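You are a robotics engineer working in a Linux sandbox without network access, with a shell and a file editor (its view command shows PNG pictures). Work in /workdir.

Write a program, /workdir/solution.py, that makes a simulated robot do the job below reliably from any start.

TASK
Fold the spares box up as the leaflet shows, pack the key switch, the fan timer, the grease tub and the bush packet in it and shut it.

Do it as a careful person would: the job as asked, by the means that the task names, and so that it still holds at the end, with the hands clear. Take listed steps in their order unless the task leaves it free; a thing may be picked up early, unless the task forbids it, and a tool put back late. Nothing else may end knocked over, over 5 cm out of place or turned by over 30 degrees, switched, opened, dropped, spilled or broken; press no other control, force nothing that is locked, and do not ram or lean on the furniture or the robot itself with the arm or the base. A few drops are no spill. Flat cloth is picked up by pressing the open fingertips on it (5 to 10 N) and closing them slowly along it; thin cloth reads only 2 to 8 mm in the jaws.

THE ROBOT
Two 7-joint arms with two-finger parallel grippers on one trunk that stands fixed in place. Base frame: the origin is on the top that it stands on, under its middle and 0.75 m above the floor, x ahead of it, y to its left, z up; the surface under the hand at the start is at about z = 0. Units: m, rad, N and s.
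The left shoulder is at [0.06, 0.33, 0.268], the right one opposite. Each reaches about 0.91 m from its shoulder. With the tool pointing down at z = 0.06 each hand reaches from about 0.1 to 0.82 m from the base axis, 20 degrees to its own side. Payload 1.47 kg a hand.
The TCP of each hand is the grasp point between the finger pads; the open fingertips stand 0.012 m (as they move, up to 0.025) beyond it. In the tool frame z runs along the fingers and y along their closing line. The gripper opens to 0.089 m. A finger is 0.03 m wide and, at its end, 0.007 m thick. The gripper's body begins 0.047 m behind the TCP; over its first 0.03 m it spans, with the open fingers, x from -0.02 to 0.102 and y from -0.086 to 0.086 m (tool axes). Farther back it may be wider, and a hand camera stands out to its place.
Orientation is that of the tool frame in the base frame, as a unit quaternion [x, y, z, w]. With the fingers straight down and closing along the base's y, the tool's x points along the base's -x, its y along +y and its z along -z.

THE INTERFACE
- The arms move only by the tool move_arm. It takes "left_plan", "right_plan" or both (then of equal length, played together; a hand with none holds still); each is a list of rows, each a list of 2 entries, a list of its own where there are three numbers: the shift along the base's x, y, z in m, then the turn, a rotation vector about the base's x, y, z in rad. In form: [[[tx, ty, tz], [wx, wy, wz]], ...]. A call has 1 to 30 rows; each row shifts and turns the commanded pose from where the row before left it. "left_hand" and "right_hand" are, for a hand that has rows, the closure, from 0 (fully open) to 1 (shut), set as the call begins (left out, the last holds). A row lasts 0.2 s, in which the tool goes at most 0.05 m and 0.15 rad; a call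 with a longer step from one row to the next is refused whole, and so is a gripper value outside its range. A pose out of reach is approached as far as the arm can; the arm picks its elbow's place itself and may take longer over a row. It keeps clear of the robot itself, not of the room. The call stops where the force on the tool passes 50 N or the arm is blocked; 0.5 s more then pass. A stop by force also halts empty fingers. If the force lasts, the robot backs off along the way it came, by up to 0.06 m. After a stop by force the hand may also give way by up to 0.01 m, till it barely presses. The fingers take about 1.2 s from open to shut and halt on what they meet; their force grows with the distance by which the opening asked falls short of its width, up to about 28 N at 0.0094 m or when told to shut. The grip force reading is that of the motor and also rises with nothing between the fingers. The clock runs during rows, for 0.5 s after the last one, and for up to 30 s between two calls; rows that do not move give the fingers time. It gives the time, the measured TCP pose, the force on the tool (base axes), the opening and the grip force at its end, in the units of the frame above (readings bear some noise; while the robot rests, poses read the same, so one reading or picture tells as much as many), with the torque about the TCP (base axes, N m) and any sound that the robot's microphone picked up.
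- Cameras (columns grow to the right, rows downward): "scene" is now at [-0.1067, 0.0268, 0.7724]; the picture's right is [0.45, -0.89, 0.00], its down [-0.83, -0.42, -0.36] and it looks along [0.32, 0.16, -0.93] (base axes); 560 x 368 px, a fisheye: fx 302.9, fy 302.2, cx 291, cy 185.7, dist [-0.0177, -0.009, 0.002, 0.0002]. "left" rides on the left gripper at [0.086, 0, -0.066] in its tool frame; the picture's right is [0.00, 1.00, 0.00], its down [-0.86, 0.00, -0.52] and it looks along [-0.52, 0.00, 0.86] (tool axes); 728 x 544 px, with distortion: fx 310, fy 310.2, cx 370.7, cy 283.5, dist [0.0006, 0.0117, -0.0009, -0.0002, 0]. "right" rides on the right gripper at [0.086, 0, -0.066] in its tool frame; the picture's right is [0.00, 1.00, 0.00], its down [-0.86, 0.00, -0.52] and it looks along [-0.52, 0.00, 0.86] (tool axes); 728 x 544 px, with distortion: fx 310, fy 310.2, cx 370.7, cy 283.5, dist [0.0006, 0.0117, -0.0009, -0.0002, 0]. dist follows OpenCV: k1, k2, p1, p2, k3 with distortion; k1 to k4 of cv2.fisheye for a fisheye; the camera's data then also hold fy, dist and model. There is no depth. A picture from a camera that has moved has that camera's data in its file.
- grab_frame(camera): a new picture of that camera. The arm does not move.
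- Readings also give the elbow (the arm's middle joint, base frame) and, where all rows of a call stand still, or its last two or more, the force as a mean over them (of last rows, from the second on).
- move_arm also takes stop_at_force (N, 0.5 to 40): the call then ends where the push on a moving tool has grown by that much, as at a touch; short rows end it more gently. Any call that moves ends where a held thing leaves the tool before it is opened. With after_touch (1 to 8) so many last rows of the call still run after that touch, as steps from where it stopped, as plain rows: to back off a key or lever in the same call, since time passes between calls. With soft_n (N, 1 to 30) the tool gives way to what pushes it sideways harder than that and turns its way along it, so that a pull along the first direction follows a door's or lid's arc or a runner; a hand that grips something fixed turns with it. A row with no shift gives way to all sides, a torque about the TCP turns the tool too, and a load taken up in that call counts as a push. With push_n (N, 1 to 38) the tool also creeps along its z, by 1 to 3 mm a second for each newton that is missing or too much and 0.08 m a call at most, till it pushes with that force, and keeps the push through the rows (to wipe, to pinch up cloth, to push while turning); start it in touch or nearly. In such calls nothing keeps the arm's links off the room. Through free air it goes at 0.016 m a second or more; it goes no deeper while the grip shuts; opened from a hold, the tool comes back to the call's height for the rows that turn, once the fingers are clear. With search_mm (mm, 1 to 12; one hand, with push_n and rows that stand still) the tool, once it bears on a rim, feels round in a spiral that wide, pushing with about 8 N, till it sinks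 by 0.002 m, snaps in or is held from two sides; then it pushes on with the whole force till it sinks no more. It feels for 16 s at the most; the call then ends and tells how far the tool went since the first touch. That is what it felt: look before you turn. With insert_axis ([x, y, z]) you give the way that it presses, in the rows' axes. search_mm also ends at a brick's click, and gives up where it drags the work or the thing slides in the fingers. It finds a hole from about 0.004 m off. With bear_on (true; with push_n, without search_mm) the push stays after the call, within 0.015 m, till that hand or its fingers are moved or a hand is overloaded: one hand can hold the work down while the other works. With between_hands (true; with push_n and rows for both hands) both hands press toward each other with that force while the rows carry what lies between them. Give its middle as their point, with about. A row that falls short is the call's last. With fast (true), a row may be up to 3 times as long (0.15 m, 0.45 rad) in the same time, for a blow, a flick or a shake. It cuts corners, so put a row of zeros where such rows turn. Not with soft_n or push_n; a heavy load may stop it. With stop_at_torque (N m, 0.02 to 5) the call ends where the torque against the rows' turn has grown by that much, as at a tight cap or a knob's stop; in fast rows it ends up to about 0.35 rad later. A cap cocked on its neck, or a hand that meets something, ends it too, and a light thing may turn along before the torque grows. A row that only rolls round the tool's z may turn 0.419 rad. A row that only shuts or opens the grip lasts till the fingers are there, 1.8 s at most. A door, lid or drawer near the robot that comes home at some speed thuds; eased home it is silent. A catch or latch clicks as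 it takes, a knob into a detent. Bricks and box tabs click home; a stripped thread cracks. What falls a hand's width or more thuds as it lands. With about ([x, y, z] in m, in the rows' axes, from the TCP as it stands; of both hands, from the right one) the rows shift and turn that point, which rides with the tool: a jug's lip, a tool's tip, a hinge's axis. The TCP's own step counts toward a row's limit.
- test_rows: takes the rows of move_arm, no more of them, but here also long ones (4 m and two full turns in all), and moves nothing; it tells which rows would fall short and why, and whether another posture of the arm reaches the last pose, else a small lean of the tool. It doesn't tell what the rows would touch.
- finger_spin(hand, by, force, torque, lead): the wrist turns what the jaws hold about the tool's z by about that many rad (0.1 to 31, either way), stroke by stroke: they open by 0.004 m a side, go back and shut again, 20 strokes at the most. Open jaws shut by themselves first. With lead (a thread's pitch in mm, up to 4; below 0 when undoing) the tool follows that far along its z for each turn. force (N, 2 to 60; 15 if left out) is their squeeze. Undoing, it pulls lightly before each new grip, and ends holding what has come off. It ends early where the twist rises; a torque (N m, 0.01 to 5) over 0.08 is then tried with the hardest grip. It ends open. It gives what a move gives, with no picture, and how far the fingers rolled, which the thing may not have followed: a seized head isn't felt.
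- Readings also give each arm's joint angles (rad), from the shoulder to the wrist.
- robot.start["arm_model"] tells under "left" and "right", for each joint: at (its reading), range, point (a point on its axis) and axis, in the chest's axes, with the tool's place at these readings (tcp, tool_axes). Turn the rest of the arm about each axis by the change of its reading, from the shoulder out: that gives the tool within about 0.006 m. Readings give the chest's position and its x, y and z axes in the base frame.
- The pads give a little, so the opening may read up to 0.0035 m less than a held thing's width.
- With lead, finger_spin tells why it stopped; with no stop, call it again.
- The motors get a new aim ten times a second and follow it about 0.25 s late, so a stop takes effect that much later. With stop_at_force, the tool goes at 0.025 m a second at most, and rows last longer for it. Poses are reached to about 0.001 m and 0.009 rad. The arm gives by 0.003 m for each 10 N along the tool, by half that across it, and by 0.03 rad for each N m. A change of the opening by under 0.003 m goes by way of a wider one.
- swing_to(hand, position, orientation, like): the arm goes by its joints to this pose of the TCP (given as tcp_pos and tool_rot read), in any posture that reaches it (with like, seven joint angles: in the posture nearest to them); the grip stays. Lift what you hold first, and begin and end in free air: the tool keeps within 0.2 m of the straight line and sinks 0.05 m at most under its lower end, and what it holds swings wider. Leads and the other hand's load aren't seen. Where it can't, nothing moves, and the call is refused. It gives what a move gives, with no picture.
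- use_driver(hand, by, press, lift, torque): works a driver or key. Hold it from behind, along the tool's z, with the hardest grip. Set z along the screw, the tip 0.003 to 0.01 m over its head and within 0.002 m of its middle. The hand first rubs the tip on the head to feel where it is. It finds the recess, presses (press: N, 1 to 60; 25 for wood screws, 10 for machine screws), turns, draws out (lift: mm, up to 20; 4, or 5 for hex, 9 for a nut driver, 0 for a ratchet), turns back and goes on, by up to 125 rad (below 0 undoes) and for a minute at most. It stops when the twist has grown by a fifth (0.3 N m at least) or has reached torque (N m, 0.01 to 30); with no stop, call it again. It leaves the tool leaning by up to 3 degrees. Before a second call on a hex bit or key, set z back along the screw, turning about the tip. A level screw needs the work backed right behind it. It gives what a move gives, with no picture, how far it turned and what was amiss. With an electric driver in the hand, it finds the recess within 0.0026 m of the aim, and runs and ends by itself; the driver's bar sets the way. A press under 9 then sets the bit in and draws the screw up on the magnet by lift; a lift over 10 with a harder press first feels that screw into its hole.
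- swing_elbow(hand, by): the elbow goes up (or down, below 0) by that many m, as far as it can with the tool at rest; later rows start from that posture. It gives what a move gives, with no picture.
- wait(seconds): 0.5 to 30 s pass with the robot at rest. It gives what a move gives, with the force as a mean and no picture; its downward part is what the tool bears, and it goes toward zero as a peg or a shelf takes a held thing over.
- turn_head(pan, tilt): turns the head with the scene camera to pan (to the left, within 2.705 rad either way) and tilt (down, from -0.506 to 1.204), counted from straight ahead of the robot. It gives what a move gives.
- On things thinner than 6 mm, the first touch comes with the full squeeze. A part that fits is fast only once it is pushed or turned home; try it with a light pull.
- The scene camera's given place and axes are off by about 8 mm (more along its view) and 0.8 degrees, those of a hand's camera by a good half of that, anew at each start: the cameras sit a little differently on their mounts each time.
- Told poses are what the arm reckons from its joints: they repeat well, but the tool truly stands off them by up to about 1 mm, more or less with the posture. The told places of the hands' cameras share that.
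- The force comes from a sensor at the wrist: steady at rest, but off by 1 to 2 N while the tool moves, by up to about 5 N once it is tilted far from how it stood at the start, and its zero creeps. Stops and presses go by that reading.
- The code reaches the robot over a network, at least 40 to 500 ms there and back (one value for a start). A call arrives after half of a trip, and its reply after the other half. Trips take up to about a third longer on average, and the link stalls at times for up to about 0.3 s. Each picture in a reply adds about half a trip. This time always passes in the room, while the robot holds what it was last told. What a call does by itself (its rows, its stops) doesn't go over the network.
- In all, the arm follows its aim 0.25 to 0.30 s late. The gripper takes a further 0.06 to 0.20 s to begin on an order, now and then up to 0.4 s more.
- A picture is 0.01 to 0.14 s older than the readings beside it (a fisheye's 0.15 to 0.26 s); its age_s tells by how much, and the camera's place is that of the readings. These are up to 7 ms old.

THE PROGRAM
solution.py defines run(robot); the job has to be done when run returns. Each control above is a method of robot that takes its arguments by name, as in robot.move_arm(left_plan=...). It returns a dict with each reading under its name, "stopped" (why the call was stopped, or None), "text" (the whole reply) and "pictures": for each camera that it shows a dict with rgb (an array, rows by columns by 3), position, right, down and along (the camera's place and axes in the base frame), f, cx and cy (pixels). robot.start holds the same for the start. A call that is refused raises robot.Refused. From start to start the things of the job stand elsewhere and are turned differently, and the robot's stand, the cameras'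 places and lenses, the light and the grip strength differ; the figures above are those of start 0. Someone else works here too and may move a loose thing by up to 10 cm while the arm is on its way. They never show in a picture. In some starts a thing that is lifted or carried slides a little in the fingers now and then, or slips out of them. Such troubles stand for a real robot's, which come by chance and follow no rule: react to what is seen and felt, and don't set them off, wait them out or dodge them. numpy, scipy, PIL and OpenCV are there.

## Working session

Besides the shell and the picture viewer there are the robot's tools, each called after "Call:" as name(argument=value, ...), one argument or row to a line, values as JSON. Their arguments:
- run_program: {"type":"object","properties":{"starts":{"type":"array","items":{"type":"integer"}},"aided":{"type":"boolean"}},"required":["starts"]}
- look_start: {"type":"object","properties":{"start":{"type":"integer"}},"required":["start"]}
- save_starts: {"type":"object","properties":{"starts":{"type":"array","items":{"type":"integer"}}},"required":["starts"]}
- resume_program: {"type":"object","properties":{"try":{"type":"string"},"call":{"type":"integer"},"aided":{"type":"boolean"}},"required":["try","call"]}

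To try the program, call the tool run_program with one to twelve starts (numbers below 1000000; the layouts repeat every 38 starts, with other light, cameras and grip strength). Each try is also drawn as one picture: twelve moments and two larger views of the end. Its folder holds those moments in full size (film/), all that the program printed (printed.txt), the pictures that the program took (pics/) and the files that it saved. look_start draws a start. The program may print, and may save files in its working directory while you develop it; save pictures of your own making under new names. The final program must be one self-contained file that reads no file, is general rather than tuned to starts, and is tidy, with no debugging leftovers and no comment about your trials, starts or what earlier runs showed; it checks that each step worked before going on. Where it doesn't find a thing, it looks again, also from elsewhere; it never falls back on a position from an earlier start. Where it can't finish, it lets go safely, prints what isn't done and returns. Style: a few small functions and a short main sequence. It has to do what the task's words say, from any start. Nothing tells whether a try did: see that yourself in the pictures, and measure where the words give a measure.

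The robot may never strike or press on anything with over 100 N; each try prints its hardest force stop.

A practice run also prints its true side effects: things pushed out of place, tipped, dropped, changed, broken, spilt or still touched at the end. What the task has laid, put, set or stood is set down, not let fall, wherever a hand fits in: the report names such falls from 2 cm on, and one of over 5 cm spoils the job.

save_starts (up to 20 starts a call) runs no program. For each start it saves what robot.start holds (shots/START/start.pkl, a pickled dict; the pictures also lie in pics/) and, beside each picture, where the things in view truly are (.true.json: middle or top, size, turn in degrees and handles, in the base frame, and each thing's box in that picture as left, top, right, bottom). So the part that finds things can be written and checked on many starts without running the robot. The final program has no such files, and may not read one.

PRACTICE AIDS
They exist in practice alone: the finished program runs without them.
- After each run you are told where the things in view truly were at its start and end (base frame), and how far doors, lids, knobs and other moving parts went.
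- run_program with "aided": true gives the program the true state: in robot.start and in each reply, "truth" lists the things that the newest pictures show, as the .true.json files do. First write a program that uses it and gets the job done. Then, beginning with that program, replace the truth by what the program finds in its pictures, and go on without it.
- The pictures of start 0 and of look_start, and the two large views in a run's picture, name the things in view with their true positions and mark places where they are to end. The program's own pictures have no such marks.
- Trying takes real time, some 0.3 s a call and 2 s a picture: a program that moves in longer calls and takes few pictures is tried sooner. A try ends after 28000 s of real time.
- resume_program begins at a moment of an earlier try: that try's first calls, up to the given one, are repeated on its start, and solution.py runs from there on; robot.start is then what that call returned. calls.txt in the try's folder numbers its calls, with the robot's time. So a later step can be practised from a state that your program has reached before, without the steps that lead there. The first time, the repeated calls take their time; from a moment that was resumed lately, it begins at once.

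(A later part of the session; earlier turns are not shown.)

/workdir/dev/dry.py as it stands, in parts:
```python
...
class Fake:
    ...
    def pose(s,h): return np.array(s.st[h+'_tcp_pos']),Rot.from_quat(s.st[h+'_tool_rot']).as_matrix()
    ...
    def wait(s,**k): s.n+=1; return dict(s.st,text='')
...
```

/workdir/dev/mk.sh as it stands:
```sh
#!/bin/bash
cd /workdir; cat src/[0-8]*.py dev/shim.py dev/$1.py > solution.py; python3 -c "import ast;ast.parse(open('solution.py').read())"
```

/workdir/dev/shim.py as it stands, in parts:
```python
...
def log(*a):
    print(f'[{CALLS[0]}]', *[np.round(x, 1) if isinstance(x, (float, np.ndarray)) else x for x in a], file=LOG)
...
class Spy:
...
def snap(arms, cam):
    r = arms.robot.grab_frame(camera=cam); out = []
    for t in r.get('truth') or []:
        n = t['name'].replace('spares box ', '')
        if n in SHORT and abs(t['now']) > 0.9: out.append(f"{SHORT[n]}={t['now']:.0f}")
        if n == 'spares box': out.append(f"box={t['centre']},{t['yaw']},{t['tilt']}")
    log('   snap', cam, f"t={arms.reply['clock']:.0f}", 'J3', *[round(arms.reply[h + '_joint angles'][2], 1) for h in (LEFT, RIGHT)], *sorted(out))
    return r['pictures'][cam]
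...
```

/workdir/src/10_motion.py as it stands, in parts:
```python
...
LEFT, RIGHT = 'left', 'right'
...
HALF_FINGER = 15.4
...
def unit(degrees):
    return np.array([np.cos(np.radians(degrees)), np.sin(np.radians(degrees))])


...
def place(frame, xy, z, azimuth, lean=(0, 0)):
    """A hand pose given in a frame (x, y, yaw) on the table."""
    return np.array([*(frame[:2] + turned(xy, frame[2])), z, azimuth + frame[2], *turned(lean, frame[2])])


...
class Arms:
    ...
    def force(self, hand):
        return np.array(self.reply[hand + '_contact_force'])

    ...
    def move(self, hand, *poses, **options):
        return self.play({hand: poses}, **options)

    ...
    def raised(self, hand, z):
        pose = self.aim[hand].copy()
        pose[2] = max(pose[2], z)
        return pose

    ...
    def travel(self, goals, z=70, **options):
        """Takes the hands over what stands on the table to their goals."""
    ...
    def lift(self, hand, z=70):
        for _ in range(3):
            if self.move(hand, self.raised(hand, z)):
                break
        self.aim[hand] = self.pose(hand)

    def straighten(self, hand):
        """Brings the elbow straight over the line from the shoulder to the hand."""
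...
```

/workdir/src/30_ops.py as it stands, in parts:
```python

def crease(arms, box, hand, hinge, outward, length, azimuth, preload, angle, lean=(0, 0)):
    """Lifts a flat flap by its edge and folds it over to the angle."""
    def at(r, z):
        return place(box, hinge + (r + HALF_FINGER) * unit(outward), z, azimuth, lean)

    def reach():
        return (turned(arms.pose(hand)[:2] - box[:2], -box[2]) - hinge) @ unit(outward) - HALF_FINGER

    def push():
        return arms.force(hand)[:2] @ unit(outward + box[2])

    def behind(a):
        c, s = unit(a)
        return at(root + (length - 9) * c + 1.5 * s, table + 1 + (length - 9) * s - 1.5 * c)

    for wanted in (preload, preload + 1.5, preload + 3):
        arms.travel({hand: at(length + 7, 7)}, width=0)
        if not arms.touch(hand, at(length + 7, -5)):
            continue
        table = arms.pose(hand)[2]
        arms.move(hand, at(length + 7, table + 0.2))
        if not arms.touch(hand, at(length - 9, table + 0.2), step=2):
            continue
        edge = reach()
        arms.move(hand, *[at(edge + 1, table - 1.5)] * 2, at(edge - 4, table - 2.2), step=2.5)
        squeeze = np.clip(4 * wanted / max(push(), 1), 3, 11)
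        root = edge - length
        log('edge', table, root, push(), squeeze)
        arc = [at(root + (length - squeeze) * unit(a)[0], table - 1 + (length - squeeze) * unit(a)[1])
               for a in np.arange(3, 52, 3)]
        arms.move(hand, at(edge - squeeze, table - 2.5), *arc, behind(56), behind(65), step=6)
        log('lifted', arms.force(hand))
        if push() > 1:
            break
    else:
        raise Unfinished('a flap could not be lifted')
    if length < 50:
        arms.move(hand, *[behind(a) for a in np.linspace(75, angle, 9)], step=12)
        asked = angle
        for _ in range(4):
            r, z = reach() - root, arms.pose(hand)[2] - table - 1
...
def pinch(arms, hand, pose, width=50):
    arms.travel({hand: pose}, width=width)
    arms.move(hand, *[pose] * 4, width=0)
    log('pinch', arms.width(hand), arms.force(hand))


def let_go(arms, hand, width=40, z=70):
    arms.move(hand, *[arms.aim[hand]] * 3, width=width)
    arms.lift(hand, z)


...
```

```bash
cd /workdir && cat runs/031_start2/log.txt | cut -c1-170 | sed 's/BEf=.. BEn=.. //; s/FE.=.. //g; s/Sf=.. Sn=.. //'
```

```text
[202] bear [-6.7 -0.8 18.2] [ 274.7 -283.     6.3  -45.3   -0.7  -17.7]
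[203] bear [-6.6 -1.5 24.1] [ 274.7 -283.     6.1  -45.3   -1.1  -17.5]
[204] bear [-6.2  0.7 31.2] [ 274.7 -283.     5.9  -45.2   -1.5  -17.6]
[205] bear [-3.  -0.4 32.7] [ 274.8 -283.     5.8  -45.2   -1.9  -17.4]
[211] edge 0.5 1.0 5.0 7.6
[212] lifted [9.1 1.3 4.1]
[213] held 144.9 158.0 [1.6 0.5 3.9]
[214] held 151.1 158.9 [1.4 0.8 3.6]
[215] held 152.9 158.0 [0.5 1.  3.8]
[216] held 153.3 156.8 [0.6 0.8 3.6]
[218]    snap left t=329 J3 0.3 -0.5 Wf=151 box=[0.302, -0.063, 0.002],-179.0,0
[221]    snap left t=333 J3 0.3 -0.5 Wf=89 box=[0.302, -0.063, 0.002],-179.0,0
[225]    snap left t=342 J3 -0.2 0.1 BEf=81 FW=89 IW=90 Sf=89 WT=89 Wf=89 box=[0.301, -0.063, 0.002],-180.0,0
[228] bear [-0.7  4.7 10. ] [ 321.  -231.5    8.9   69.9    7.4   22.2]
[229] bear [-2.4  7.7 18.2] [ 321.3 -232.7    8.8   69.9    7.3   22.2]
[230] bear [-2.7 10.2 25.3] [ 321.3 -232.6    8.7   69.9    7.1   22.4]
[231] bear [-1.6  9.5 32.5] [ 321.3 -232.7    8.7   69.8    6.8   22.9]
[237] edge 0.6 5.8 19.4 3.0
[238] lifted [ 1.7 -4.5  1.3]
[239] held 138.2 141.8 [-0.4 -1.7  3.6]
[240] held 140.7 141.0 [-0.1 -1.5  3.2]
[241] held 140.9 140.1 [ 0.  -1.4  3. ]
[242] held 138.8 141.3 [ 2.  -2.1  2.3]
[244]    snap right t=373 J3 -0.0 0.2 IW=90 TUCK=140 Wf=89 box=[0.302, -0.067, 0.002],-180.0,0
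[247]    snap right t=376 J3 -0.0 0.1 IW=90 TUCK=82 Wf=89 box=[0.302, -0.067, 0.002],-180.0,0
[249]    snap left t=377 J3 -0.1 0.1 IW=90 TUCK=82 Wf=89 box=[0.302, -0.067, 0.002],-180.0,0
[252] pinch 9.7 [-0.2  0.3 -0.1]
[256]    snap left t=389 J3 -0.2 0.1 BEn=81 FW=89 IW=91 TUCK=82 WT=88 box=[0.365, -0.066, 0.002],-180.0,0
[263] bear [-0.1  3.   9.4] [ 400.3 -217.1    5.4   70.2   15.     3.2]
[264] bear [-1.6  6.5 18.4] [ 400.3 -217.1    5.1   70.3   14.9    3. ]
[265] bear [ 0.3  4.1 26.1] [ 400.3 -217.2    5.    70.2   14.4    3.5]
[266] bear [-1.2  7.6 35. ] [ 400.3 -217.1    4.9   70.2   14.3    3.4]
[272] edge 0.5 -0.1 8.7 4.4
[273] lifted [-21.3  -4.   13.4]
[274] held 148.5 155.5 [-0.9  0.7  4.4]
[275] held 151.7 155.8 [-0.4  1.5  4.2]
[276] held 151.8 156.0 [-0.3  1.6  4.1]
[277] held 152.0 155.9 [-0.3  1.5  4. ]
[279]    snap right t=431 J3 -0.2 -1.4 TUCK=82 Wf=89 Wn=149 box=[0.367, -0.068, 0.002],-180.0,0
[282]    snap right t=434 J3 -0.2 -1.1 TUCK=82 Wf=89 Wn=88 box=[0.367, -0.068, 0.002],-180.0,0
[284]    snap left t=435 J3 -0.2 -1.1 TUCK=82 Wf=89 Wn=88 box=[0.365, -0.066, 0.002],-180.0,0
```

```bash
cd /workdir
cat > dev/e10.py <<'E'

def run(robot):
    arms = Arms(Spy(robot, 284)); A = np.array
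    box = A([365, -66, 0.])
    arms.travel({RIGHT: place(box, (-30, -290), 70, 0)}); arms.travel({RIGHT: place(box, (-30, -290), 70, -90)}); arms.straighten(RIGHT)
    pinch(arms, LEFT, place(box, (45, 68), 22, 0, (30, 0)), 40)
    crease(arms, box, RIGHT, A([-30, -71.5]), -90, 178, -90, 3.5, 90)
    def tell(*a): log(*a, arms.force(RIGHT), arms.pose(RIGHT)[:3], arms.force(LEFT)); snap(arms, RIGHT)
    def on_lid(a, r, lean=0):
        s, c = unit(a)[::-1]
        return place(box, (-30, -71.5 + r * s - 1.5 * c - HALF_FINGER), 47 + r * c + 1.5 * s, -90, (0, lean))
    tell('up')
    arms.move(RIGHT, *[on_lid(a, 115) for a in (0, 10, 20, 30, 38)], step=10); tell(38)
    let_go(arms, LEFT, z=60)
    arms.travel({LEFT: place(box, (30, 130), 60, 90, (0, 25))}, z=60, width=0); tell('free')
    arms.move(RIGHT, *[on_lid(a, 110, -10) for a in (45, 52, 60)], step=10); tell(60); snap(arms, LEFT)
    arms.move(RIGHT, *[on_lid(a, 105, -15) for a in (65, 69)], step=10); tell(69); snap(arms, LEFT)
    arms.move(LEFT, place(box, (30, 76), 62, 90, (0, 25)), step=8); tell('tuck'); snap(arms, LEFT)
    for a in (75, 80):
        arms.move(RIGHT, on_lid(a, 105, -15), step=6); tell(a); snap(arms, LEFT)
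    arms.move(LEFT, place(box, (30, 130), 75, 90, (0, 25)))
    for a in (85, 90, 94):
        arms.move(RIGHT, on_lid(a, 105, -15), step=6); tell(a); snap(arms, LEFT)
    arms.reply.update(arms.robot.wait(seconds=8))
    arms.move(RIGHT, arms.raised(RIGHT, 80), step=3); tell('off')
    arms.lift(RIGHT, 180); tell('off'); snap(arms, LEFT)
    arms.reply.update(arms.robot.wait(seconds=8)); tell('end')
E
bash dev/mk.sh e10; python3 dev/dry.py 2 365 -66 0 2>&1 | grep -v "j7L': -5" | head -20
```

```text
calls 58 clock 64.2
```

Call:
resume_program(
  try="031_start2",
  call=284,
  aided=true,
)

```text
start 2: the program crashed; ended at 513 s after 33 calls; force stops 1, the hardest at 56 N; side effects: spares box front is still touched; spares box inner is still touched; picture: runs/032_start2/film.png
truly, at the start (base frame, m): spares box middle [0.274, -0.196, 0.002], turned 178.0 degrees; key switch middle [0.286, 0.229, 0.022], turned -137.0 degrees; spares box inside top [0.274, -0.197, 0.003], turned 178.0 degrees; fan timer middle [0.358, 0.173, 0.024], turned -137.0 degrees; grease tub middle [0.291, 0.105, 0.022], turned -137.0 degrees; bush packet middle [0.218, 0.159, 0.019], turned -47.0 degrees; spares tray middle [0.294, 0.168, 0.007], turned -137.0 degrees; fan vane middle [0.442, -0.05, 0.655], turned 0.0 degrees; spares box inner wall middle [0.28, -0.05, 0.002], turned to 0.0 degrees (shut 90.0, open 0.0); spares box wall top middle [0.279, -0.075, 0.002], turned to -0.0 degrees (shut 90.0, open 0.0); fan vane middle [0.442, -0.12, 0.655], turned 0.0 degrees; spares box front wall middle [0.278, -0.101, 0.002], turned to -0.0 degrees (shut 90.0, open 0.0); fan vane middle [0.442, 0.02, 0.655], turned 0.0 degrees; spares box left front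 ear middle [0.387, -0.104, 0.002], turned to -0.0 degrees (shut 90.0, open 0.0); rim cap middle [0.442, 0.09, 0.645], turned -90.0 degrees; fan vane middle [0.442, -0.19, 0.655], turned 0.0 degrees
truly, at the end (base frame, m): spares box middle [0.371, -0.06, 0.002], turned -179.0 degrees; key switch middle [0.286, 0.229, 0.022], turned -137.0 degrees; spares box inside top [0.371, -0.062, 0.003], turned -179.0 degrees; fan timer middle [0.358, 0.173, 0.024], turned -137.0 degrees; grease tub middle [0.291, 0.105, 0.022], turned -137.0 degrees; bush packet middle [0.218, 0.159, 0.019], turned -47.0 degrees; spares box left front ear middle [0.428, 0.009, 0.025], turned to 89.6 degrees (shut 90.0, open 0.0); spares box wall top middle [0.37, 0.008, 0.047], turned to 88.2 degrees (shut 90.0, open 0.0); spares box inner wall middle [0.37, 0.005, 0.025], turned to 92.5 degrees (shut 90.0, open 0.0); spares box left side middle [0.458, -0.059, 0.024], turned to 89.2 degrees (shut 90.0, open 0.0); spares box right front ear middle [0.311, 0.007, 0.025], turned to 89.6 degrees (shut 90.0, open 0.0); spares box left back ear middle [0.434, -0.131, 0.024], turned to 81.0 degrees (shut 90.0, open 0.0); spares box right side middle [0.284, -0.062, 0.024], turned to 89.2 degrees (shut 90.0, open 0.0); spares box right lid wing middle [0.292, -0.248, 0.018], turned to 87.6 degrees (shut 90.0, open 0.0); spares box back wall middle [0.373, -0.154, 0.002], turned to 0.1 degrees (shut 90.0, open 0.0); spares box right back ear middle [0.31, -0.133, 0.024], turned to 81.1 degrees (shut 90.0, open 0.0)
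truly, parts that move: spares box inner wall turns from 90 (shut) to 0 (open) degrees: 0 at the start, 0 to 92.5 on the way, 92.5 at the end; spares box wall top turns from 90 (shut) to 0 (open) degrees: -0 at the start, -0 to 89.2 on the way, 88.2 at the end; spares box front wall turns from 90 (shut) to 0 (open) degrees: -0 at the start, -0 to 90.4 on the way, 90 at the end; spares box left front ear turns from 90 (shut) to 0 (open) degrees: -0 at the start, -0 to 89.8 on the way, 89.6 at the end; spares box lid turns from 90 (shut) to 0 (open) degrees: 0 at the start, -0.5 to 0.3 on the way, 0 at the end; spares box right front ear turns from 90 (shut) to 0 (open) degrees: 89.6 at the start, 89.6 to 89.8 on the way, 89.6 at the end; spares box lid flap turns from 90 (shut) to 0 (open) degrees: -0 at the start, -0 to 141.1 on the way, 21.2 at the end; spares box right lid wing turns from 90 (shut) to 0 (open) degrees: 0.1 at the start, 0.1 to 149.2 on the way, 87.6 at the end
Traceback (most recent call last):
  File "solution.py", line 297, in run
    crease(arms, box, RIGHT, A([-30, -71.5]), -90, 178, -90, 3.5, 90)
    ~~~~~~^^^^^^^^^^^^^^^^^^^^^^^^^^^^^^^^^^^^^^^^^^^^^^^^^^^^^^^^^^^
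  File "solution.py", line 182, in crease
    raise Unfinished('a flap could not be lifted')
<run_path>.Unfinished: a flap could not be lifted
```

```bash
cd /workdir && cat runs/032_start2/log.txt | cut -c1-170 | sed 's/FE.=.. //g; s/Sf=.. //; s/Sn=.. //; s/J3 [-.0-9]* [-.0-9]* //; s/IW=.. //; s/WT=.. //'
```

```text
[292] pinch 9.7 [-0.1  0.3 -0.3]
[293]   > stopped in row 4 (right hand): the force on the tool passed its limit at 56 N (the readings are from after the stop); the commanded pose is now the measured one
[299] edge 3.7 1.8 2.9 4.8
[301] lifted [ 0.3 -0.1  0.1]
[307] edge 3.7 -8.7 2.6 7.7
[309] lifted [0.4 0.  0. ]
[315] edge 3.7 -9.4 3.2 8.1
[317] lifted [ 0.4 -0.1  0.1]
```

```bash
cd /workdir && sed -i 's/length + 7,/length + clear,/g; s/angle, lean=(0, 0)):\n    """Lifts/XX/' src/30_ops.py && sed -i 's/^def crease(arms, box, hand, hinge, outward, length, azimuth, preload, angle, lean=(0, 0)):/def crease(arms, box, hand, hinge, outward, length, azimuth, preload, angle, lean=(0, 0), clear=9):/' src/30_ops.py && sed -i 's/178, -90, 3.5, 90)/178, -90, 3.5, 90, clear=22)/; s/(-30, -290)/(-30, -300)/g' dev/e10.py && bash dev/mk.sh e10 && grep -n "clear" solution.py
```

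```text
147:def crease(arms, box, hand, hinge, outward, length, azimuth, preload, angle, lean=(0, 0), clear=9):
163:        arms.travel({hand: at(length + clear, 7)}, width=0)
164:        if not arms.touch(hand, at(length + clear, -5)):
167:        arms.move(hand, at(length + clear, table + 0.2))
297:    crease(arms, box, RIGHT, A([-30, -71.5]), -90, 178, -90, 3.5, 90, clear=22)
```

Call:
resume_program(
  try="031_start2",
  call=284,
  aided=true,
)

```text
start 2: the program crashed; ended at 512 s after 32 calls; force stops 0; side effects: spares box front is still touched; spares box inner is still touched; picture: runs/033_start2/film.png
truly, at the start (base frame, m): spares box middle [0.274, -0.196, 0.002], turned 178.0 degrees; key switch middle [0.286, 0.229, 0.022], turned -137.0 degrees; spares box inside top [0.274, -0.197, 0.003], turned 178.0 degrees; fan timer middle [0.358, 0.173, 0.024], turned -137.0 degrees; grease tub middle [0.291, 0.105, 0.022], turned -137.0 degrees; bush packet middle [0.218, 0.159, 0.019], turned -47.0 degrees; spares tray middle [0.294, 0.168, 0.007], turned -137.0 degrees; fan vane middle [0.442, -0.05, 0.655], turned 0.0 degrees; spares box inner wall middle [0.28, -0.05, 0.002], turned to 0.0 degrees (shut 90.0, open 0.0); spares box wall top middle [0.279, -0.075, 0.002], turned to -0.0 degrees (shut 90.0, open 0.0); fan vane middle [0.442, -0.12, 0.655], turned 0.0 degrees; spares box front wall middle [0.278, -0.101, 0.002], turned to -0.0 degrees (shut 90.0, open 0.0); fan vane middle [0.442, 0.02, 0.655], turned 0.0 degrees; spares box left front ear middle [0.387, -0.104, 0.002], turned to -0.0 degrees (shut 90.0, open 0.0); rim cap middle [0.442, 0.09, 0.645], turned -90.0 degrees; fan vane middle [0.442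, -0.19, 0.655], turned 0.0 degrees
truly, at the end (base frame, m): spares box middle [0.365, -0.067, 0.002], turned 180.0 degrees; key switch middle [0.286, 0.229, 0.022], turned -137.0 degrees; spares box inside top [0.365, -0.069, 0.003], turned 180.0 degrees; fan timer middle [0.358, 0.173, 0.024], turned -137.0 degrees; grease tub middle [0.291, 0.105, 0.022], turned -137.0 degrees; bush packet middle [0.218, 0.159, 0.019], turned -47.0 degrees; spares box left front ear middle [0.424, 0.001, 0.025], turned to 89.6 degrees (shut 90.0, open 0.0); spares box wall top middle [0.365, 0.001, 0.047], turned to 88.2 degrees (shut 90.0, open 0.0); spares box inner wall middle [0.365, -0.002, 0.025], turned to 92.4 degrees (shut 90.0, open 0.0); spares box left side middle [0.452, -0.067, 0.024], turned to 89.1 degrees (shut 90.0, open 0.0); spares box lid flap middle [0.365, -0.297, 0.083], turned to 82.0 degrees (shut 90.0, open 0.0); spares box right front ear middle [0.307, 0.001, 0.025], turned to 89.6 degrees (shut 90.0, open 0.0); spares box right lid wing middle [0.283, -0.238, 0.053], turned to 87.6 degrees (shut 90.0, open 0.0); spares box left back ear middle [0.427, -0.139, 0.024], turned to 81.4 degrees (shut 90.0, open 0.0); spares box lid middle [0.365, -0.243, 0.036], turned to 18.7 degrees (shut 90.0, open 0.0); spares box right side middle [0.279, -0.067, 0.024], turned to 89.1 degrees (shut 90.0, open 0.0)
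truly, parts that move: spares box inner wall turns from 90 (shut) to 0 (open) degrees: 0 at the start, 0 to 92.5 on the way, 92.4 at the end; spares box wall top turns from 90 (shut) to 0 (open) degrees: -0 at the start, -0 to 88.2 on the way, 88.2 at the end; spares box front wall turns from 90 (shut) to 0 (open) degrees: -0 at the start, -0 to 90.5 on the way, 89.5 at the end; spares box left front ear turns from 90 (shut) to 0 (open) degrees: -0 at the start, -0 to 89.6 on the way, 89.6 at the end; spares box left lid wing turns from 90 (shut) to 0 (open) degrees: 88.6 at the start, 88.5 to 88.6 on the way, 88.5 at the end; spares box lid turns from 90 (shut) to 0 (open) degrees: 0.1 at the start, 0 to 49.8 on the way, 18.7 at the end; spares box right lid wing turns from 90 (shut) to 0 (open) degrees: 87.7 at the start, 87.6 to 87.7 on the way, 87.6 at the end; spares box back wall turns from 90 (shut) to 0 (open) degrees: -0.1 at the start, -0.1 to -0 on the way, -0 at the end
Traceback (most recent call last):
  File "solution.py", line 297, in run
    crease(arms, box, RIGHT, A([-30, -71.5]), -90, 178, -90, 3.5, 90, clear=22)
    ~~~~~~^^^^^^^^^^^^^^^^^^^^^^^^^^^^^^^^^^^^^^^^^^^^^^^^^^^^^^^^^^^^^^^^^^^^^
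  File "solution.py", line 182, in crease
    raise Unfinished('a flap could not be lifted')
<run_path>.Unfinished: a flap could not be lifted
```

```bash
cd /workdir && cat runs/033_start2/log.txt | cut -c1-170 | sed 's/FE.=.. //g; s/Sf=.. //; s/Sn=.. //; s/J3 [-.0-9]* [-.0-9]* //; s/IW=.. //; s/WT=.. //'
```

```text
[292] pinch 9.7 [-0.4  0.4 -0.2]
[298] edge 0.5 1.8 6.4 3.0
[300] lifted [ 0.4 -0.9 -0.5]
[306] edge 0.6 11.3 2.9 6.9
[308] lifted [ 0.2  0.2 -0.2]
[314] edge 0.7 15.4 3.1 8.4
[316] lifted [ 0.5 -0.2  0.2]
```

```bash
cd /workdir && python3 - <<'E'
s=open('dev/e10.py').read()
s=s.replace("Spy(robot, 284)","Spy(robot, 292)")
a=s.index('    arms.travel({RIGHT'); b=s.index('    crease(')
s=s[:a]+s[b:]
s=s.replace("A([-30, -71.5]), -90, 178, -90, 3.5, 90, clear=22)","A([-30, -117]), -90, 132.5, -90, 3.5, 76, clear=22)")
s=s.replace("""    arms.move(RIGHT, *[on_lid(a, 115) for a in (0, 10, 20, 30, 38)], step=10); tell(38)
""","""    def chain(b, l, r=120): return place(box, (-30, -71.5 - 45.5 * unit(b)[0] - r * unit(b + l)[0] - 1.5 - HALF_FINGER), 1.5 + 45.5 * unit(b)[1] + r * unit(b + l)[1], -90)
    for b, l in ((25, 60), (50, 45), (70, 38), (90, 38)):
        arms.move(RIGHT, chain(b, l), step=10); tell(b, l)
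""")
open('dev/e10.py','w').write(s)
s=open('src/30_ops.py').read()
s=s.replace("if push() > 1:","if push() > 0.5:")
open('src/30_ops.py','w').write(s)
E
bash dev/mk.sh e10; python3 dev/dry.py 2 365 -66 0 2>&1 | grep -v "j7L': -5" | head -5
```

```text
calls 58 clock 61.2
```

Call:
resume_program(
  try="033_start2",
  call=292,
  aided=true,
)

```text
start 2: the program ran to its end; ended at 528 s after 56 calls; force stops 0; side effects: none; picture: runs/034_start2/film.png
truly, at the start (base frame, m): spares box middle [0.274, -0.196, 0.002], turned 178.0 degrees; key switch middle [0.286, 0.229, 0.022], turned -137.0 degrees; spares box inside top [0.274, -0.197, 0.003], turned 178.0 degrees; fan timer middle [0.358, 0.173, 0.024], turned -137.0 degrees; grease tub middle [0.291, 0.105, 0.022], turned -137.0 degrees; bush packet middle [0.218, 0.159, 0.019], turned -47.0 degrees; spares tray middle [0.294, 0.168, 0.007], turned -137.0 degrees; fan vane middle [0.442, -0.05, 0.655], turned 0.0 degrees; spares box inner wall middle [0.28, -0.05, 0.002], turned to 0.0 degrees (shut 90.0, open 0.0); spares box wall top middle [0.279, -0.075, 0.002], turned to -0.0 degrees (shut 90.0, open 0.0); fan vane middle [0.442, -0.12, 0.655], turned 0.0 degrees; spares box front wall middle [0.278, -0.101, 0.002], turned to -0.0 degrees (shut 90.0, open 0.0); fan vane middle [0.442, 0.02, 0.655], turned 0.0 degrees; spares box left front ear middle [0.387, -0.104, 0.002], turned to -0.0 degrees (shut 90.0, open 0.0); rim cap middle [0.442, 0.09, 0.645], turned -90.0 degrees; fan vane middle [0.442, -0.19, 0.655], turned 0.0 degrees
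truly, at the end (base frame, m): spares box middle [0.365, -0.066, 0.002], turned 180.0 degrees; key switch middle [0.286, 0.229, 0.022], turned -137.0 degrees; spares box inside top [0.365, -0.068, 0.003], turned 180.0 degrees; fan timer middle [0.358, 0.173, 0.024], turned -137.0 degrees; grease tub middle [0.291, 0.105, 0.022], turned -137.0 degrees; bush packet middle [0.218, 0.159, 0.019], turned -47.0 degrees; spares box wall top middle [0.366, 0.002, 0.047], turned to 87.6 degrees (shut 90.0, open 0.0); spares box front wall middle [0.366, 0.006, 0.024], turned to 89.4 degrees (shut 90.0, open 0.0); spares box inner wall middle [0.366, -0.002, 0.025], turned to 91.4 degrees (shut 90.0, open 0.0); spares box right front ear middle [0.307, 0.002, 0.024], turned to 89.6 degrees (shut 90.0, open 0.0); spares tray middle [0.294, 0.168, 0.007], turned -137.0 degrees; spares box left side middle [0.452, -0.066, 0.024], turned to 89.2 degrees (shut 90.0, open 0.0); spares box right side middle [0.279, -0.066, 0.024], turned to 89.2 degrees (shut 90.0, open 0.0); spares box right back ear middle [0.304, -0.138, 0.024], turned to 81.1 degrees (shut 90.0, open 0.0); spares box left back ear middle [0.427, -0.139, 0.024], turned to 81.1 degrees (shut 90.0, open 0.0); spares box back wall middle [0.365, -0.161, 0.002], turned to -0.1 degrees (shut 90.0, open 0.0)
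truly, parts that move: spares box inner wall turns from 90 (shut) to 0 (open) degrees: 0 at the start, 0 to 92.5 on the way, 91.4 at the end; spares box wall top turns from 90 (shut) to 0 (open) degrees: -0 at the start, -0 to 88.2 on the way, 87.6 at the end; spares box front wall turns from 90 (shut) to 0 (open) degrees: -0 at the start, -0 to 90.4 on the way, 89.4 at the end; spares box left front ear turns from 90 (shut) to 0 (open) degrees: -0 at the start, -0 to 89.6 on the way, 89.6 at the end; spares box left lid wing turns from 90 (shut) to 0 (open) degrees: 88.6 at the start, 88.6 to 88.6 on the way, 88.6 at the end; spares box lid turns from 90 (shut) to 0 (open) degrees: 0.1 at the start, 0 to 79.6 on the way, 35.5 at the end; spares box right lid wing turns from 90 (shut) to 0 (open) degrees: 87.7 at the start, 87.6 to 87.7 on the way, 87.6 at the end; spares box back wall turns from 90 (shut) to 0 (open) degrees: -0.1 at the start, -0.2 to 6.7 on the way, -0.1 at the end
```

```bash
cd /workdir && cat runs/034_start2/log.txt | cut -c1-170 | sed 's/FE.=.. //g; s/Sf=.. //; s/Sn=.. //; s/J3 [-.0-9]* [-.0-9]* //; s/IW=.. //; s/WT=.. //'
```

```text
[298] edge 0.5 1.7 7.5 3.0
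[300] lifted [-6.2 -9.6 15.8]
[301] folded [-5.5 -6.1 16.8]
[301] up [-5.5 -6.1 16.8] [ 336.2 -231.8  128.6] [0.6 6.7 1.4]
[302]    snap right t=475 BEf=81 BEn=81 LID=74 TUCK=82 Wf=89 Wn=88 box=[0.367, -0.062, 0.002],180.0,0
[303] 25 60 [ 0.5 -1.   0.3] [ 334.8 -206.   140.1] [ 0.   0.7 -0.1]
[304]    snap right t=477 BEf=81 BEn=81 BW=7 LID=80 TUCK=82 Wf=89 Wn=88 box=[0.365, -0.066, 0.002],180.0,0
[305] 50 45 [0.4 0.  0.2] [ 335.2 -173.1  155.9] [-0.3  0.1 -0.1]
[306]    snap right t=479 BEf=81 FW=90 LID=36 TUCK=82 Wn=88 box=[0.365, -0.067, 0.002],180.0,0
[307] 70 38 [ 0.2 -0.2  0.2] [ 335.2 -132.1  158.2] [-0.4  0.1 -0.1]
[308]    snap right t=481 BEf=81 BEn=81 FW=90 Wn=88 box=[0.365, -0.066, 0.002],180.0,0
[309] 90 38 [0.5 0.  0.3] [335.2 -80.  141.4] [-0.3  0.  -0.1]
[310]    snap right t=483 BEf=81 BEn=81 FW=90 box=[0.365, -0.066, 0.002],180.0,0
[314] free [ 0.4 -0.1  0.3] [335.2 -80.1 141. ] [-0.1  0.1 -0.2]
[315]    snap right t=491 BEf=81 BEn=81 FW=89 box=[0.365, -0.066, 0.002],180.0,0
[316] 60 [ 0.7  0.2 -0.1] [335.3 -57.8 103. ] [-0.1  0.2 -0.2]
[317]    snap right t=493 BEf=81 BEn=81 FW=89 box=[0.365, -0.066, 0.002],180.0,0
[318]    snap left t=493 BEf=81 BEn=81 FW=89 box=[0.365, -0.066, 0.002],180.0,0
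[319] 69 [0.6 0.3 0.3] [335.6 -55.5  85.2] [-0.1  0.  -0.3]
[320]    snap right t=495 BEf=81 BEn=81 FW=89 box=[0.365, -0.066, 0.002],180.0,0
[321]    snap left t=495 BEf=81 BEn=81 FW=89 box=[0.365, -0.066, 0.002],180.0,0
[322] tuck [0.5 0.  0.3] [335.6 -55.5  85.3] [-0.1  0.3 -0.4]
[323]    snap right t=497 BEf=81 BEn=81 FW=89 box=[0.365, -0.066, 0.002],180.0,0
[324]    snap left t=497 BEf=81 BEn=81 FW=89 box=[0.365, -0.066, 0.002],180.0,0
[325] 75 [0.7 0.  0. ] [334.8 -51.8  75.5] [-0.2  0.1 -0.3]
[326]    snap right t=498 BEf=81 BEn=81 FW=89 box=[0.365, -0.066, 0.002],180.0,0
[327]    snap left t=498 BEf=81 BEn=81 FW=89 box=[0.365, -0.066, 0.002],180.0,0
[328] 80 [0.7 0.1 0.1] [334.9 -49.3  66.6] [-0.2  0.2 -0.3]
[329]    snap right t=500 BEf=81 BEn=81 FW=89 box=[0.365, -0.066, 0.002],180.0,0
[330]    snap left t=500 BEf=81 BEn=81 FW=89 box=[0.365, -0.066, 0.002],180.0,0
[332] 85 [0.5 0.2 0.2] [334.6 -48.4  57.5] [-0.2  0.3 -0.3]
[333]    snap right t=503 BEf=81 BEn=81 FW=89 box=[0.365, -0.066, 0.002],180.0,0
[334]    snap left t=503 BEf=81 BEn=81 FW=89 box=[0.365, -0.066, 0.002],180.0,0
[335] 90 [0.4 0.2 0.1] [335.  -47.   48.4] [-0.1  0.2 -0.4]
[336]    snap right t=504 BEf=81 BEn=81 FW=89 box=[0.365, -0.066, 0.002],180.0,0
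[337]    snap left t=504 BEf=81 BEn=81 FW=89 box=[0.365, -0.066, 0.002],180.0,0
[338] 94 [0.4 0.2 0.2] [335.1 -47.2  40.5] [-0.2  0.  -0.4]
[339]    snap right t=506 BEf=81 BEn=81 FW=89 box=[0.365, -0.066, 0.002],180.0,0
[340]    snap left t=506 BEf=81 BEn=81 FW=89 box=[0.365, -0.066, 0.002],180.0,0
[342] off [0.4 0.3 0.3] [335.3 -47.3  80.1] [-0.2  0.  -0.4]
[343]    snap right t=518 BEf=81 BEn=81 FW=89 box=[0.365, -0.066, 0.002],180.0,0
[344] off [ 0.7 -0.1 -0.1] [335.1 -48.3 180.1] [-0.2  0.1 -0.4]
[345]    snap right t=519 BEf=81 BEn=81 FW=89 box=[0.365, -0.066, 0.002],180.0,0
[346]    snap left t=519 BEf=81 BEn=81 FW=89 box=[0.365, -0.066, 0.002],180.0,0
[347] end [0.5 0.  0.1] [335.1 -48.2 179.8] [-0.3  0.1 -0.4]
[348]    snap right t=528 BEf=81 BEn=81 FW=89 box=[0.365, -0.066, 0.002],180.0,0
```

```bash
cd /workdir
cat > dev/e10.py <<'E'

def run(robot):
    arms = Arms(Spy(robot, 292)); A = np.array
    box = A([365, -66.5, 0.])
    def tell(*a): log(*a, arms.force(RIGHT), arms.pose(RIGHT)[:3], arms.force(LEFT)); snap(arms, RIGHT)
    def on_tuck(b, slack=0):
        c, s = unit(b); r = 176.5 + 2 + slack
        return place(box, (-20, -71.5 - r * c + 15 * s), 1.5 + r * s + 15 * c, 0, (0, b - 8))
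    pinch(arms, RIGHT, on_tuck(0), 40)
    for b in (15, 30, 45):
        arms.move(RIGHT, *[on_tuck(a, 1) for a in (b - 10, b - 5, b)], step=12); tell('raise', b)
    arms.move(RIGHT, *[on_tuck(50, 1)] * 15); tell('held')
    arms.move(RIGHT, *[on_tuck(a) for a in (45, 40, 35, 30)], step=12)
    arms.move(RIGHT, *[on_tuck(30)] * 3, width=40); tell('open')
    p = arms.aim[RIGHT].copy(); p[:3] += A([0, 0.37, 0.93]) * 50
    arms.move(RIGHT, p); tell('out')
    def chain(b, l, r, lean): return place(box, (-20, -71.5 - 45.5 * unit(b)[0] - r * unit(b + l)[0] - 4), 1.5 + 45.5 * unit(b)[1] + r * unit(b + l)[1], 0, (0, lean))
    arms.travel({RIGHT: place(box, (-20, -290), 40, 0, (0, -45))}, z=160, width=0)
    for b, l, r, lean in ((25, 0, 95, -45), (45, 0, 95, -45), (65, 0, 95, -45), (85, 0, 95, -45), (90, 15, 95, -45), (90, 38, 95, -35)):
        arms.move(RIGHT, chain(b, l, r, lean), step=12); tell(b, l)
    let_go(arms, LEFT, z=60)
    arms.travel({LEFT: place(box, (30, 130), 60, 90, (0, 25))}, z=60, width=0); tell('free')
    for l in (50, 60, 68):
        arms.move(RIGHT, chain(90, l, 95, -20), step=10); tell(l)
    snap(arms, LEFT)
    arms.move(LEFT, place(box, (30, 76), 62, 90, (0, 25)), step=8); tell('tuck'); snap(arms, LEFT)
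    for l in (75, 80):
        arms.move(RIGHT, chain(90, l, 95, -20), step=6); tell(l); snap(arms, LEFT)
    arms.move(LEFT, place(box, (30, 130), 75, 90, (0, 25)))
    for l in (85, 90, 94):
        arms.move(RIGHT, chain(90, l, 95, -20), step=6); tell(l)
    arms.reply.update(arms.robot.wait(seconds=8)); snap(arms, LEFT)
    arms.move(RIGHT, arms.raised(RIGHT, 80), step=3); tell('off')
    arms.lift(RIGHT, 180); tell('off'); snap(arms, LEFT)
    arms.reply.update(arms.robot.wait(seconds=8)); tell('end')
E
bash dev/mk.sh e10; python3 dev/dry.py 2 365 -66 0 2>&1 | grep -v "j7L': -5" | head -12
```

```text
calls 68 clock 62.0
```

Call:
resume_program(
  try="033_start2",
  call=292,
  aided=true,
)

```text
start 2: the program ran to its end; ended at 539 s after 67 calls; force stops 1, the hardest at 63 N; side effects: none; picture: runs/035_start2/film.png
truly, at the start (base frame, m): spares box middle [0.274, -0.196, 0.002], turned 178.0 degrees; key switch middle [0.286, 0.229, 0.022], turned -137.0 degrees; spares box inside top [0.274, -0.197, 0.003], turned 178.0 degrees; fan timer middle [0.358, 0.173, 0.024], turned -137.0 degrees; grease tub middle [0.291, 0.105, 0.022], turned -137.0 degrees; bush packet middle [0.218, 0.159, 0.019], turned -47.0 degrees; spares tray middle [0.294, 0.168, 0.007], turned -137.0 degrees; fan vane middle [0.442, -0.05, 0.655], turned 0.0 degrees; spares box inner wall middle [0.28, -0.05, 0.002], turned to 0.0 degrees (shut 90.0, open 0.0); spares box wall top middle [0.279, -0.075, 0.002], turned to -0.0 degrees (shut 90.0, open 0.0); fan vane middle [0.442, -0.12, 0.655], turned 0.0 degrees; spares box front wall middle [0.278, -0.101, 0.002], turned to -0.0 degrees (shut 90.0, open 0.0); fan vane middle [0.442, 0.02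, 0.655], turned 0.0 degrees; spares box left front ear middle [0.387, -0.104, 0.002], turned to -0.0 degrees (shut 90.0, open 0.0); rim cap middle [0.442, 0.09, 0.645], turned -90.0 degrees; fan vane middle [0.442, -0.19, 0.655], turned 0.0 degrees
truly, at the end (base frame, m): spares box middle [0.376, -0.05, 0.002], turned -177.0 degrees; key switch middle [0.286, 0.23, 0.022], turned -137.0 degrees; spares box inside top [0.376, -0.052, 0.003], turned -177.0 degrees; fan timer middle [0.358, 0.174, 0.024], turned -137.0 degrees; grease tub middle [0.292, 0.106, 0.022], turned -137.0 degrees; bush packet middle [0.218, 0.16, 0.019], turned -47.0 degrees; spares box wall top middle [0.372, 0.048, 0.041], turned to 49.9 degrees (shut 90.0, open 0.0); spares box inner wall middle [0.373, 0.026, 0.052], turned to 56.1 degrees (shut 90.0, open 0.0); spares box front wall middle [0.372, 0.035, 0.02], turned to 52.9 degrees (shut 90.0, open 0.0); spares box lid flap middle [0.379, -0.119, 0.147], turned to 82.0 degrees (shut 90.0, open 0.0); spares box left front ear middle [0.435, 0.025, 0.028], turned to 80.9 degrees (shut 90.0, open 0.0); spares box right front ear middle [0.311, 0.019, 0.028], turned to 80.9 degrees (shut 90.0, open 0.0); spares box right lid wing middle [0.297, -0.137, 0.082], turned to 87.7 degrees (shut 90.0, open 0.0); spares box lid middle [0.381, -0.15, 0.083], turned to 80.9 degrees (shut 90.0, open 0.0); spares box left side middle [0.466, -0.046, 0.024], turned to 80.3 degrees (shut 90.0, open 0.0); spares tray middle [0.294, 0.169, 0.007], turned -137.0 degrees
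truly, parts that move: spares box inner wall turns from 90 (shut) to 0 (open) degrees: 0 at the start, 0 to 97.6 on the way, 56.1 at the end; spares box wall top turns from 90 (shut) to 0 (open) degrees: -0 at the start, -0 to 88.2 on the way, 49.9 at the end; spares box front wall turns from 90 (shut) to 0 (open) degrees: -0 at the start, -0 to 90.6 on the way, 52.9 at the end; spares box left front ear turns from 90 (shut) to 0 (open) degrees: -0 at the start, -0 to 90 on the way, 80.9 at the end; spares box left side turns from 90 (shut) to 0 (open) degrees: 89.2 at the start, 80.3 to 89.2 on the way, 80.3 at the end; spares box lid flap turns from 90 (shut) to 0 (open) degrees: 81.7 at the start, 75.8 to 125.6 on the way, 82 at the end; spares box left back ear turns from 90 (shut) to 0 (open) degrees: 81.1 at the start, 81.1 to 114.5 on the way, 114.2 at the end; spares box right lid wing turns from 90 (shut) to 0 (open) degrees: 87.7 at the start, 87.5 to 126.6 on the way, 87.7 at the end
```

```bash
cd /workdir && cat runs/035_start2/log.txt | cut -c1-170 | sed 's/FE.=.. //g; s/Sf=.. //; s/Sn=.. //; s/J3 [-.0-9]* [-.0-9]* //; s/IW=.. //; s/WT=.. //; s/snap right t=[0-9]*//' | paste -sd' ' | sed 's/ \[\([0-9]*\)\] \([^ ]\)/\n[\1] \2/g'
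```

```text
[295] pinch 3.3 [ 0.4 -2.5 -0.1]
[296] raise 15 [-0.1 -1.7 -0.1] [ 344.9 -308.    62. ] [0.1 2.2 0.4] [297]     BEf=81 FW=90 LID=8 TUCK=81 Wf=89 Wn=88 box=[0.366, -0.066, 0.002],180.0,0
[298] raise 30 [ 0.7 -2.5  0.3] [ 344.8 -286.6  104.2] [-0.6  2.1  0.2] [299]     BEf=81 FW=90 LID=13 TUCK=80 Wf=89 Wn=88 box=[0.366, -0.066, 0.003],180.0,1
[300] raise 45 [ 0.9 -1.7  0. ] [ 344.5 -254.   139.5] [-0.9  1.4  0. ] [301]     BEf=82 FW=90 LID=24 TUCK=77 Wf=89 Wn=88 box=[0.366, -0.067, 0.003],180.0,1
[302] held [ 0.5 -1.1 -0.1] [ 345.2 -241.8  148.9] [-0.9  0.8 -0.1] [303]     BEf=82 FW=90 LID=29 TUCK=76 Wf=89 Wn=88 box=[0.366, -0.067, 0.004],-180.0,2
[305] open [ 0.1 -0.2  0.3] [ 345.2 -285.1  104.1] [-0.2 -0.2 -0.3] [306]     BEf=81 FW=90 LID=10 TUCK=78 Wf=89 Wn=88 box=[0.366, -0.067, 0.002],-180.0,0
[307] out [ 0.  -0.4  0.3] [ 344.4 -266.3  150.2] [ 0.  -0.1 -0.3] [308]     BEf=81 FW=90 LID=10 TUCK=78 Wn=88 box=[0.366, -0.067, 0.002],180.0,0
[311] 25 0 [ -5.9 -28.7  15.2] [ 350.2 -284.4   65.4] [ 3.5 22.5  5.1] [312]     FW=91 LID=28 TUCK=126 Wf=89 Wn=88 box=[0.372, -0.051, 0.002],180.0,0
[313] 45 0 [ -0.7 -12.9  16.6] [ 350.1 -247.7  108.2] [ 4.9 21.2  4.2] [314]     FW=91 LID=53 TUCK=113 Wf=89 Wn=88 box=[0.372, -0.051, 0.002],179.0,0
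[315] 65 0 [ 0.2 -2.2  9.8] [ 346.9 -202.5  133. ] [2.  7.1 0.6] [316]     BEf=81 FW=90 LID=79 TUCK=91 Wf=89 Wn=88 box=[0.368, -0.061, 0.002],180.0,0
[317] 85 0 [ 0.9 -0.2  0.2] [ 344.5 -153.5  141.2] [-0.3  1.  -0.2] [318]     BEf=81 FW=90 LID=84 TUCK=82 Wf=89 Wn=88 box=[0.365, -0.067, 0.002],180.0,0
[319] 90 15 [ -2.2 -13.3  10.4] [ 347.  -121.8  142.9] [ 2.5 11.9  0.6] [320]     BEf=104 FW=91 LID=86 TUCK=82 Wf=89 Wn=88 box=[0.368, -0.059, 0.003],179.0,1 [321]   > stopped in row 4 (right hand): the force on the tool passed its limit at 63 N (the readings are from after the stop); the commanded pose is now the measured one
[321] 90 38 [-2.2 -3.   3.3] [ 350.5 -107.7  142.7] [3.6 3.  0.7] [322]     BEf=114 FW=90 LID=87 TUCK=82 Wf=95 Wn=95 box=[0.375, -0.047, 0.002],179.0,0
[326] free [ 1.1 -0.8  1.4] [ 351.4 -107.6  142.7] [-0.1  0.1 -0.3] [327]     BEn=115 FW=89 LID=86 TUCK=82 Wf=95 Wn=95 box=[0.376, -0.046, 0.002],180.0,0
[328] 50 [ 0.5 -0.2  0.3] [345.2 -69.5 107.4] [-0.2  0.1 -0.3] [329]     BEn=162 FW=89 LID=106 TUCK=82 Wf=104 Wn=103 box=[0.375, -0.045, 0.002],180.0,0
[330] 60 [ 1.3 -0.4  1.1] [346.  -59.8  94.2] [-0.2  0.1 -0.4] [331]     BEn=166 BW=30 FW=89 LID=115 TUCK=82 Wn=103 box=[0.376, -0.045, 0.002],-180.0,0
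[332] 68 [0.1 0.  1. ] [345.5 -54.5  82.2] [-0.1  0.1 -0.3] [333]     BEn=170 BW=27 FW=89 LID=123 TUCK=82 Wn=101 box=[0.376, -0.044, 0.002],-179.0,0 [334]    snap left t=506 BEn=170 BW=27 FW=89 LID=123 TUCK=82 Wn=101 box=[0.376, -0.044, 0.002],-179.0,0
[335] tuck [ 0.5 -0.5  0.7] [345.7 -54.6  82.4] [-0.1  0.3 -0.3] [336]     BEn=171 FW=89 LID=123 TUCK=82 Wn=100 box=[0.376, -0.044, 0.002],-179.0,0 [337]    snap left t=508 BEn=171 FW=89 LID=123 TUCK=82 Wn=100 box=[0.376, -0.044, 0.002],-179.0,0
[338] 75 [ 0.  -0.7  5.5] [345.8 -49.7  73.8] [-0.2  0.3 -0.3] [339]     BEn=172 FW=89 LID=128 TUCK=82 Wn=100 box=[0.376, -0.044, 0.002],-179.0,0 [340]    snap left t=509 BEn=172 FW=89 LID=128 TUCK=82 Wn=100 box=[0.376, -0.044, 0.002],-179.0,0
[341] 80 [-3.1  1.3 12.7] [346.1 -46.   69.2] [-0.1  0.2 -0.2] [342]     BEn=172 FW=89 LID=128 TUCK=82 Wn=103 box=[0.376, -0.044, 0.002],-179.0,0 [343]    snap left t=511 BEn=172 FW=89 LID=128 TUCK=82 Wn=103 box=[0.377, -0.044, 0.002],-179.0,0
[345] 85 [-5.4  0.4 20.3] [346.9 -44.7  64.6] [-0.1  0.1 -0.4] [346]     BEn=172 BW=33 FW=89 LID=128 TUCK=82 Wn=108 box=[0.377, -0.044, 0.001],-179.0,0
[347] 90 [-8.2 -0.1 29.8] [347.1 -42.9  61.2] [-0.2  0.1 -0.4] [348]     BEn=172 BW=35 FW=89 LID=129 TUCK=82 Wn=117 box=[0.377, -0.044, 0.001],-179.0,0
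[349] 94 [-12.3  -3.3  41.5] [347.5 -42.1  60.2] [-0.2  0.  -0.4] [350]     BEn=172 BW=35 FW=89 LID=129 TUCK=82 Wn=120 box=[0.377, -0.044, 0.001],-179.0,0 [352]    snap left t=525 BEn=172 BW=43 FW=87 LID=132 TUCK=92 Wn=127 box=[0.377, -0.049, 0.002],-179.0,0
[353] off [0.7 0.2 0.3] [345.4 -47.9  79.7] [-0.3  0.1 -0.3] [354]     BEn=169 FW=56 LID=125 TUCK=82 Wn=98 box=[0.376, -0.05, 0.002],-178.0,0
[355] off [0.5 0.2 0. ] [345.6 -48.2 179.1] [-0.2  0.1 -0.4] [356]     FW=53 LID=81 TUCK=82 Wn=88 box=[0.376, -0.05, 0.002],-177.0,0 [357]    snap left t=530 FW=53 LID=81 TUCK=82 Wn=88 box=[0.376, -0.05, 0.002],-177.0,0
[358] end [0.7 0.4 0. ] [345.4 -47.8 179.4] [-0.2  0.1 -0.2] [359]     FW=53 LID=81 TUCK=82 Wn=88 box=[0.376, -0.05, 0.002],-177.0,0
```

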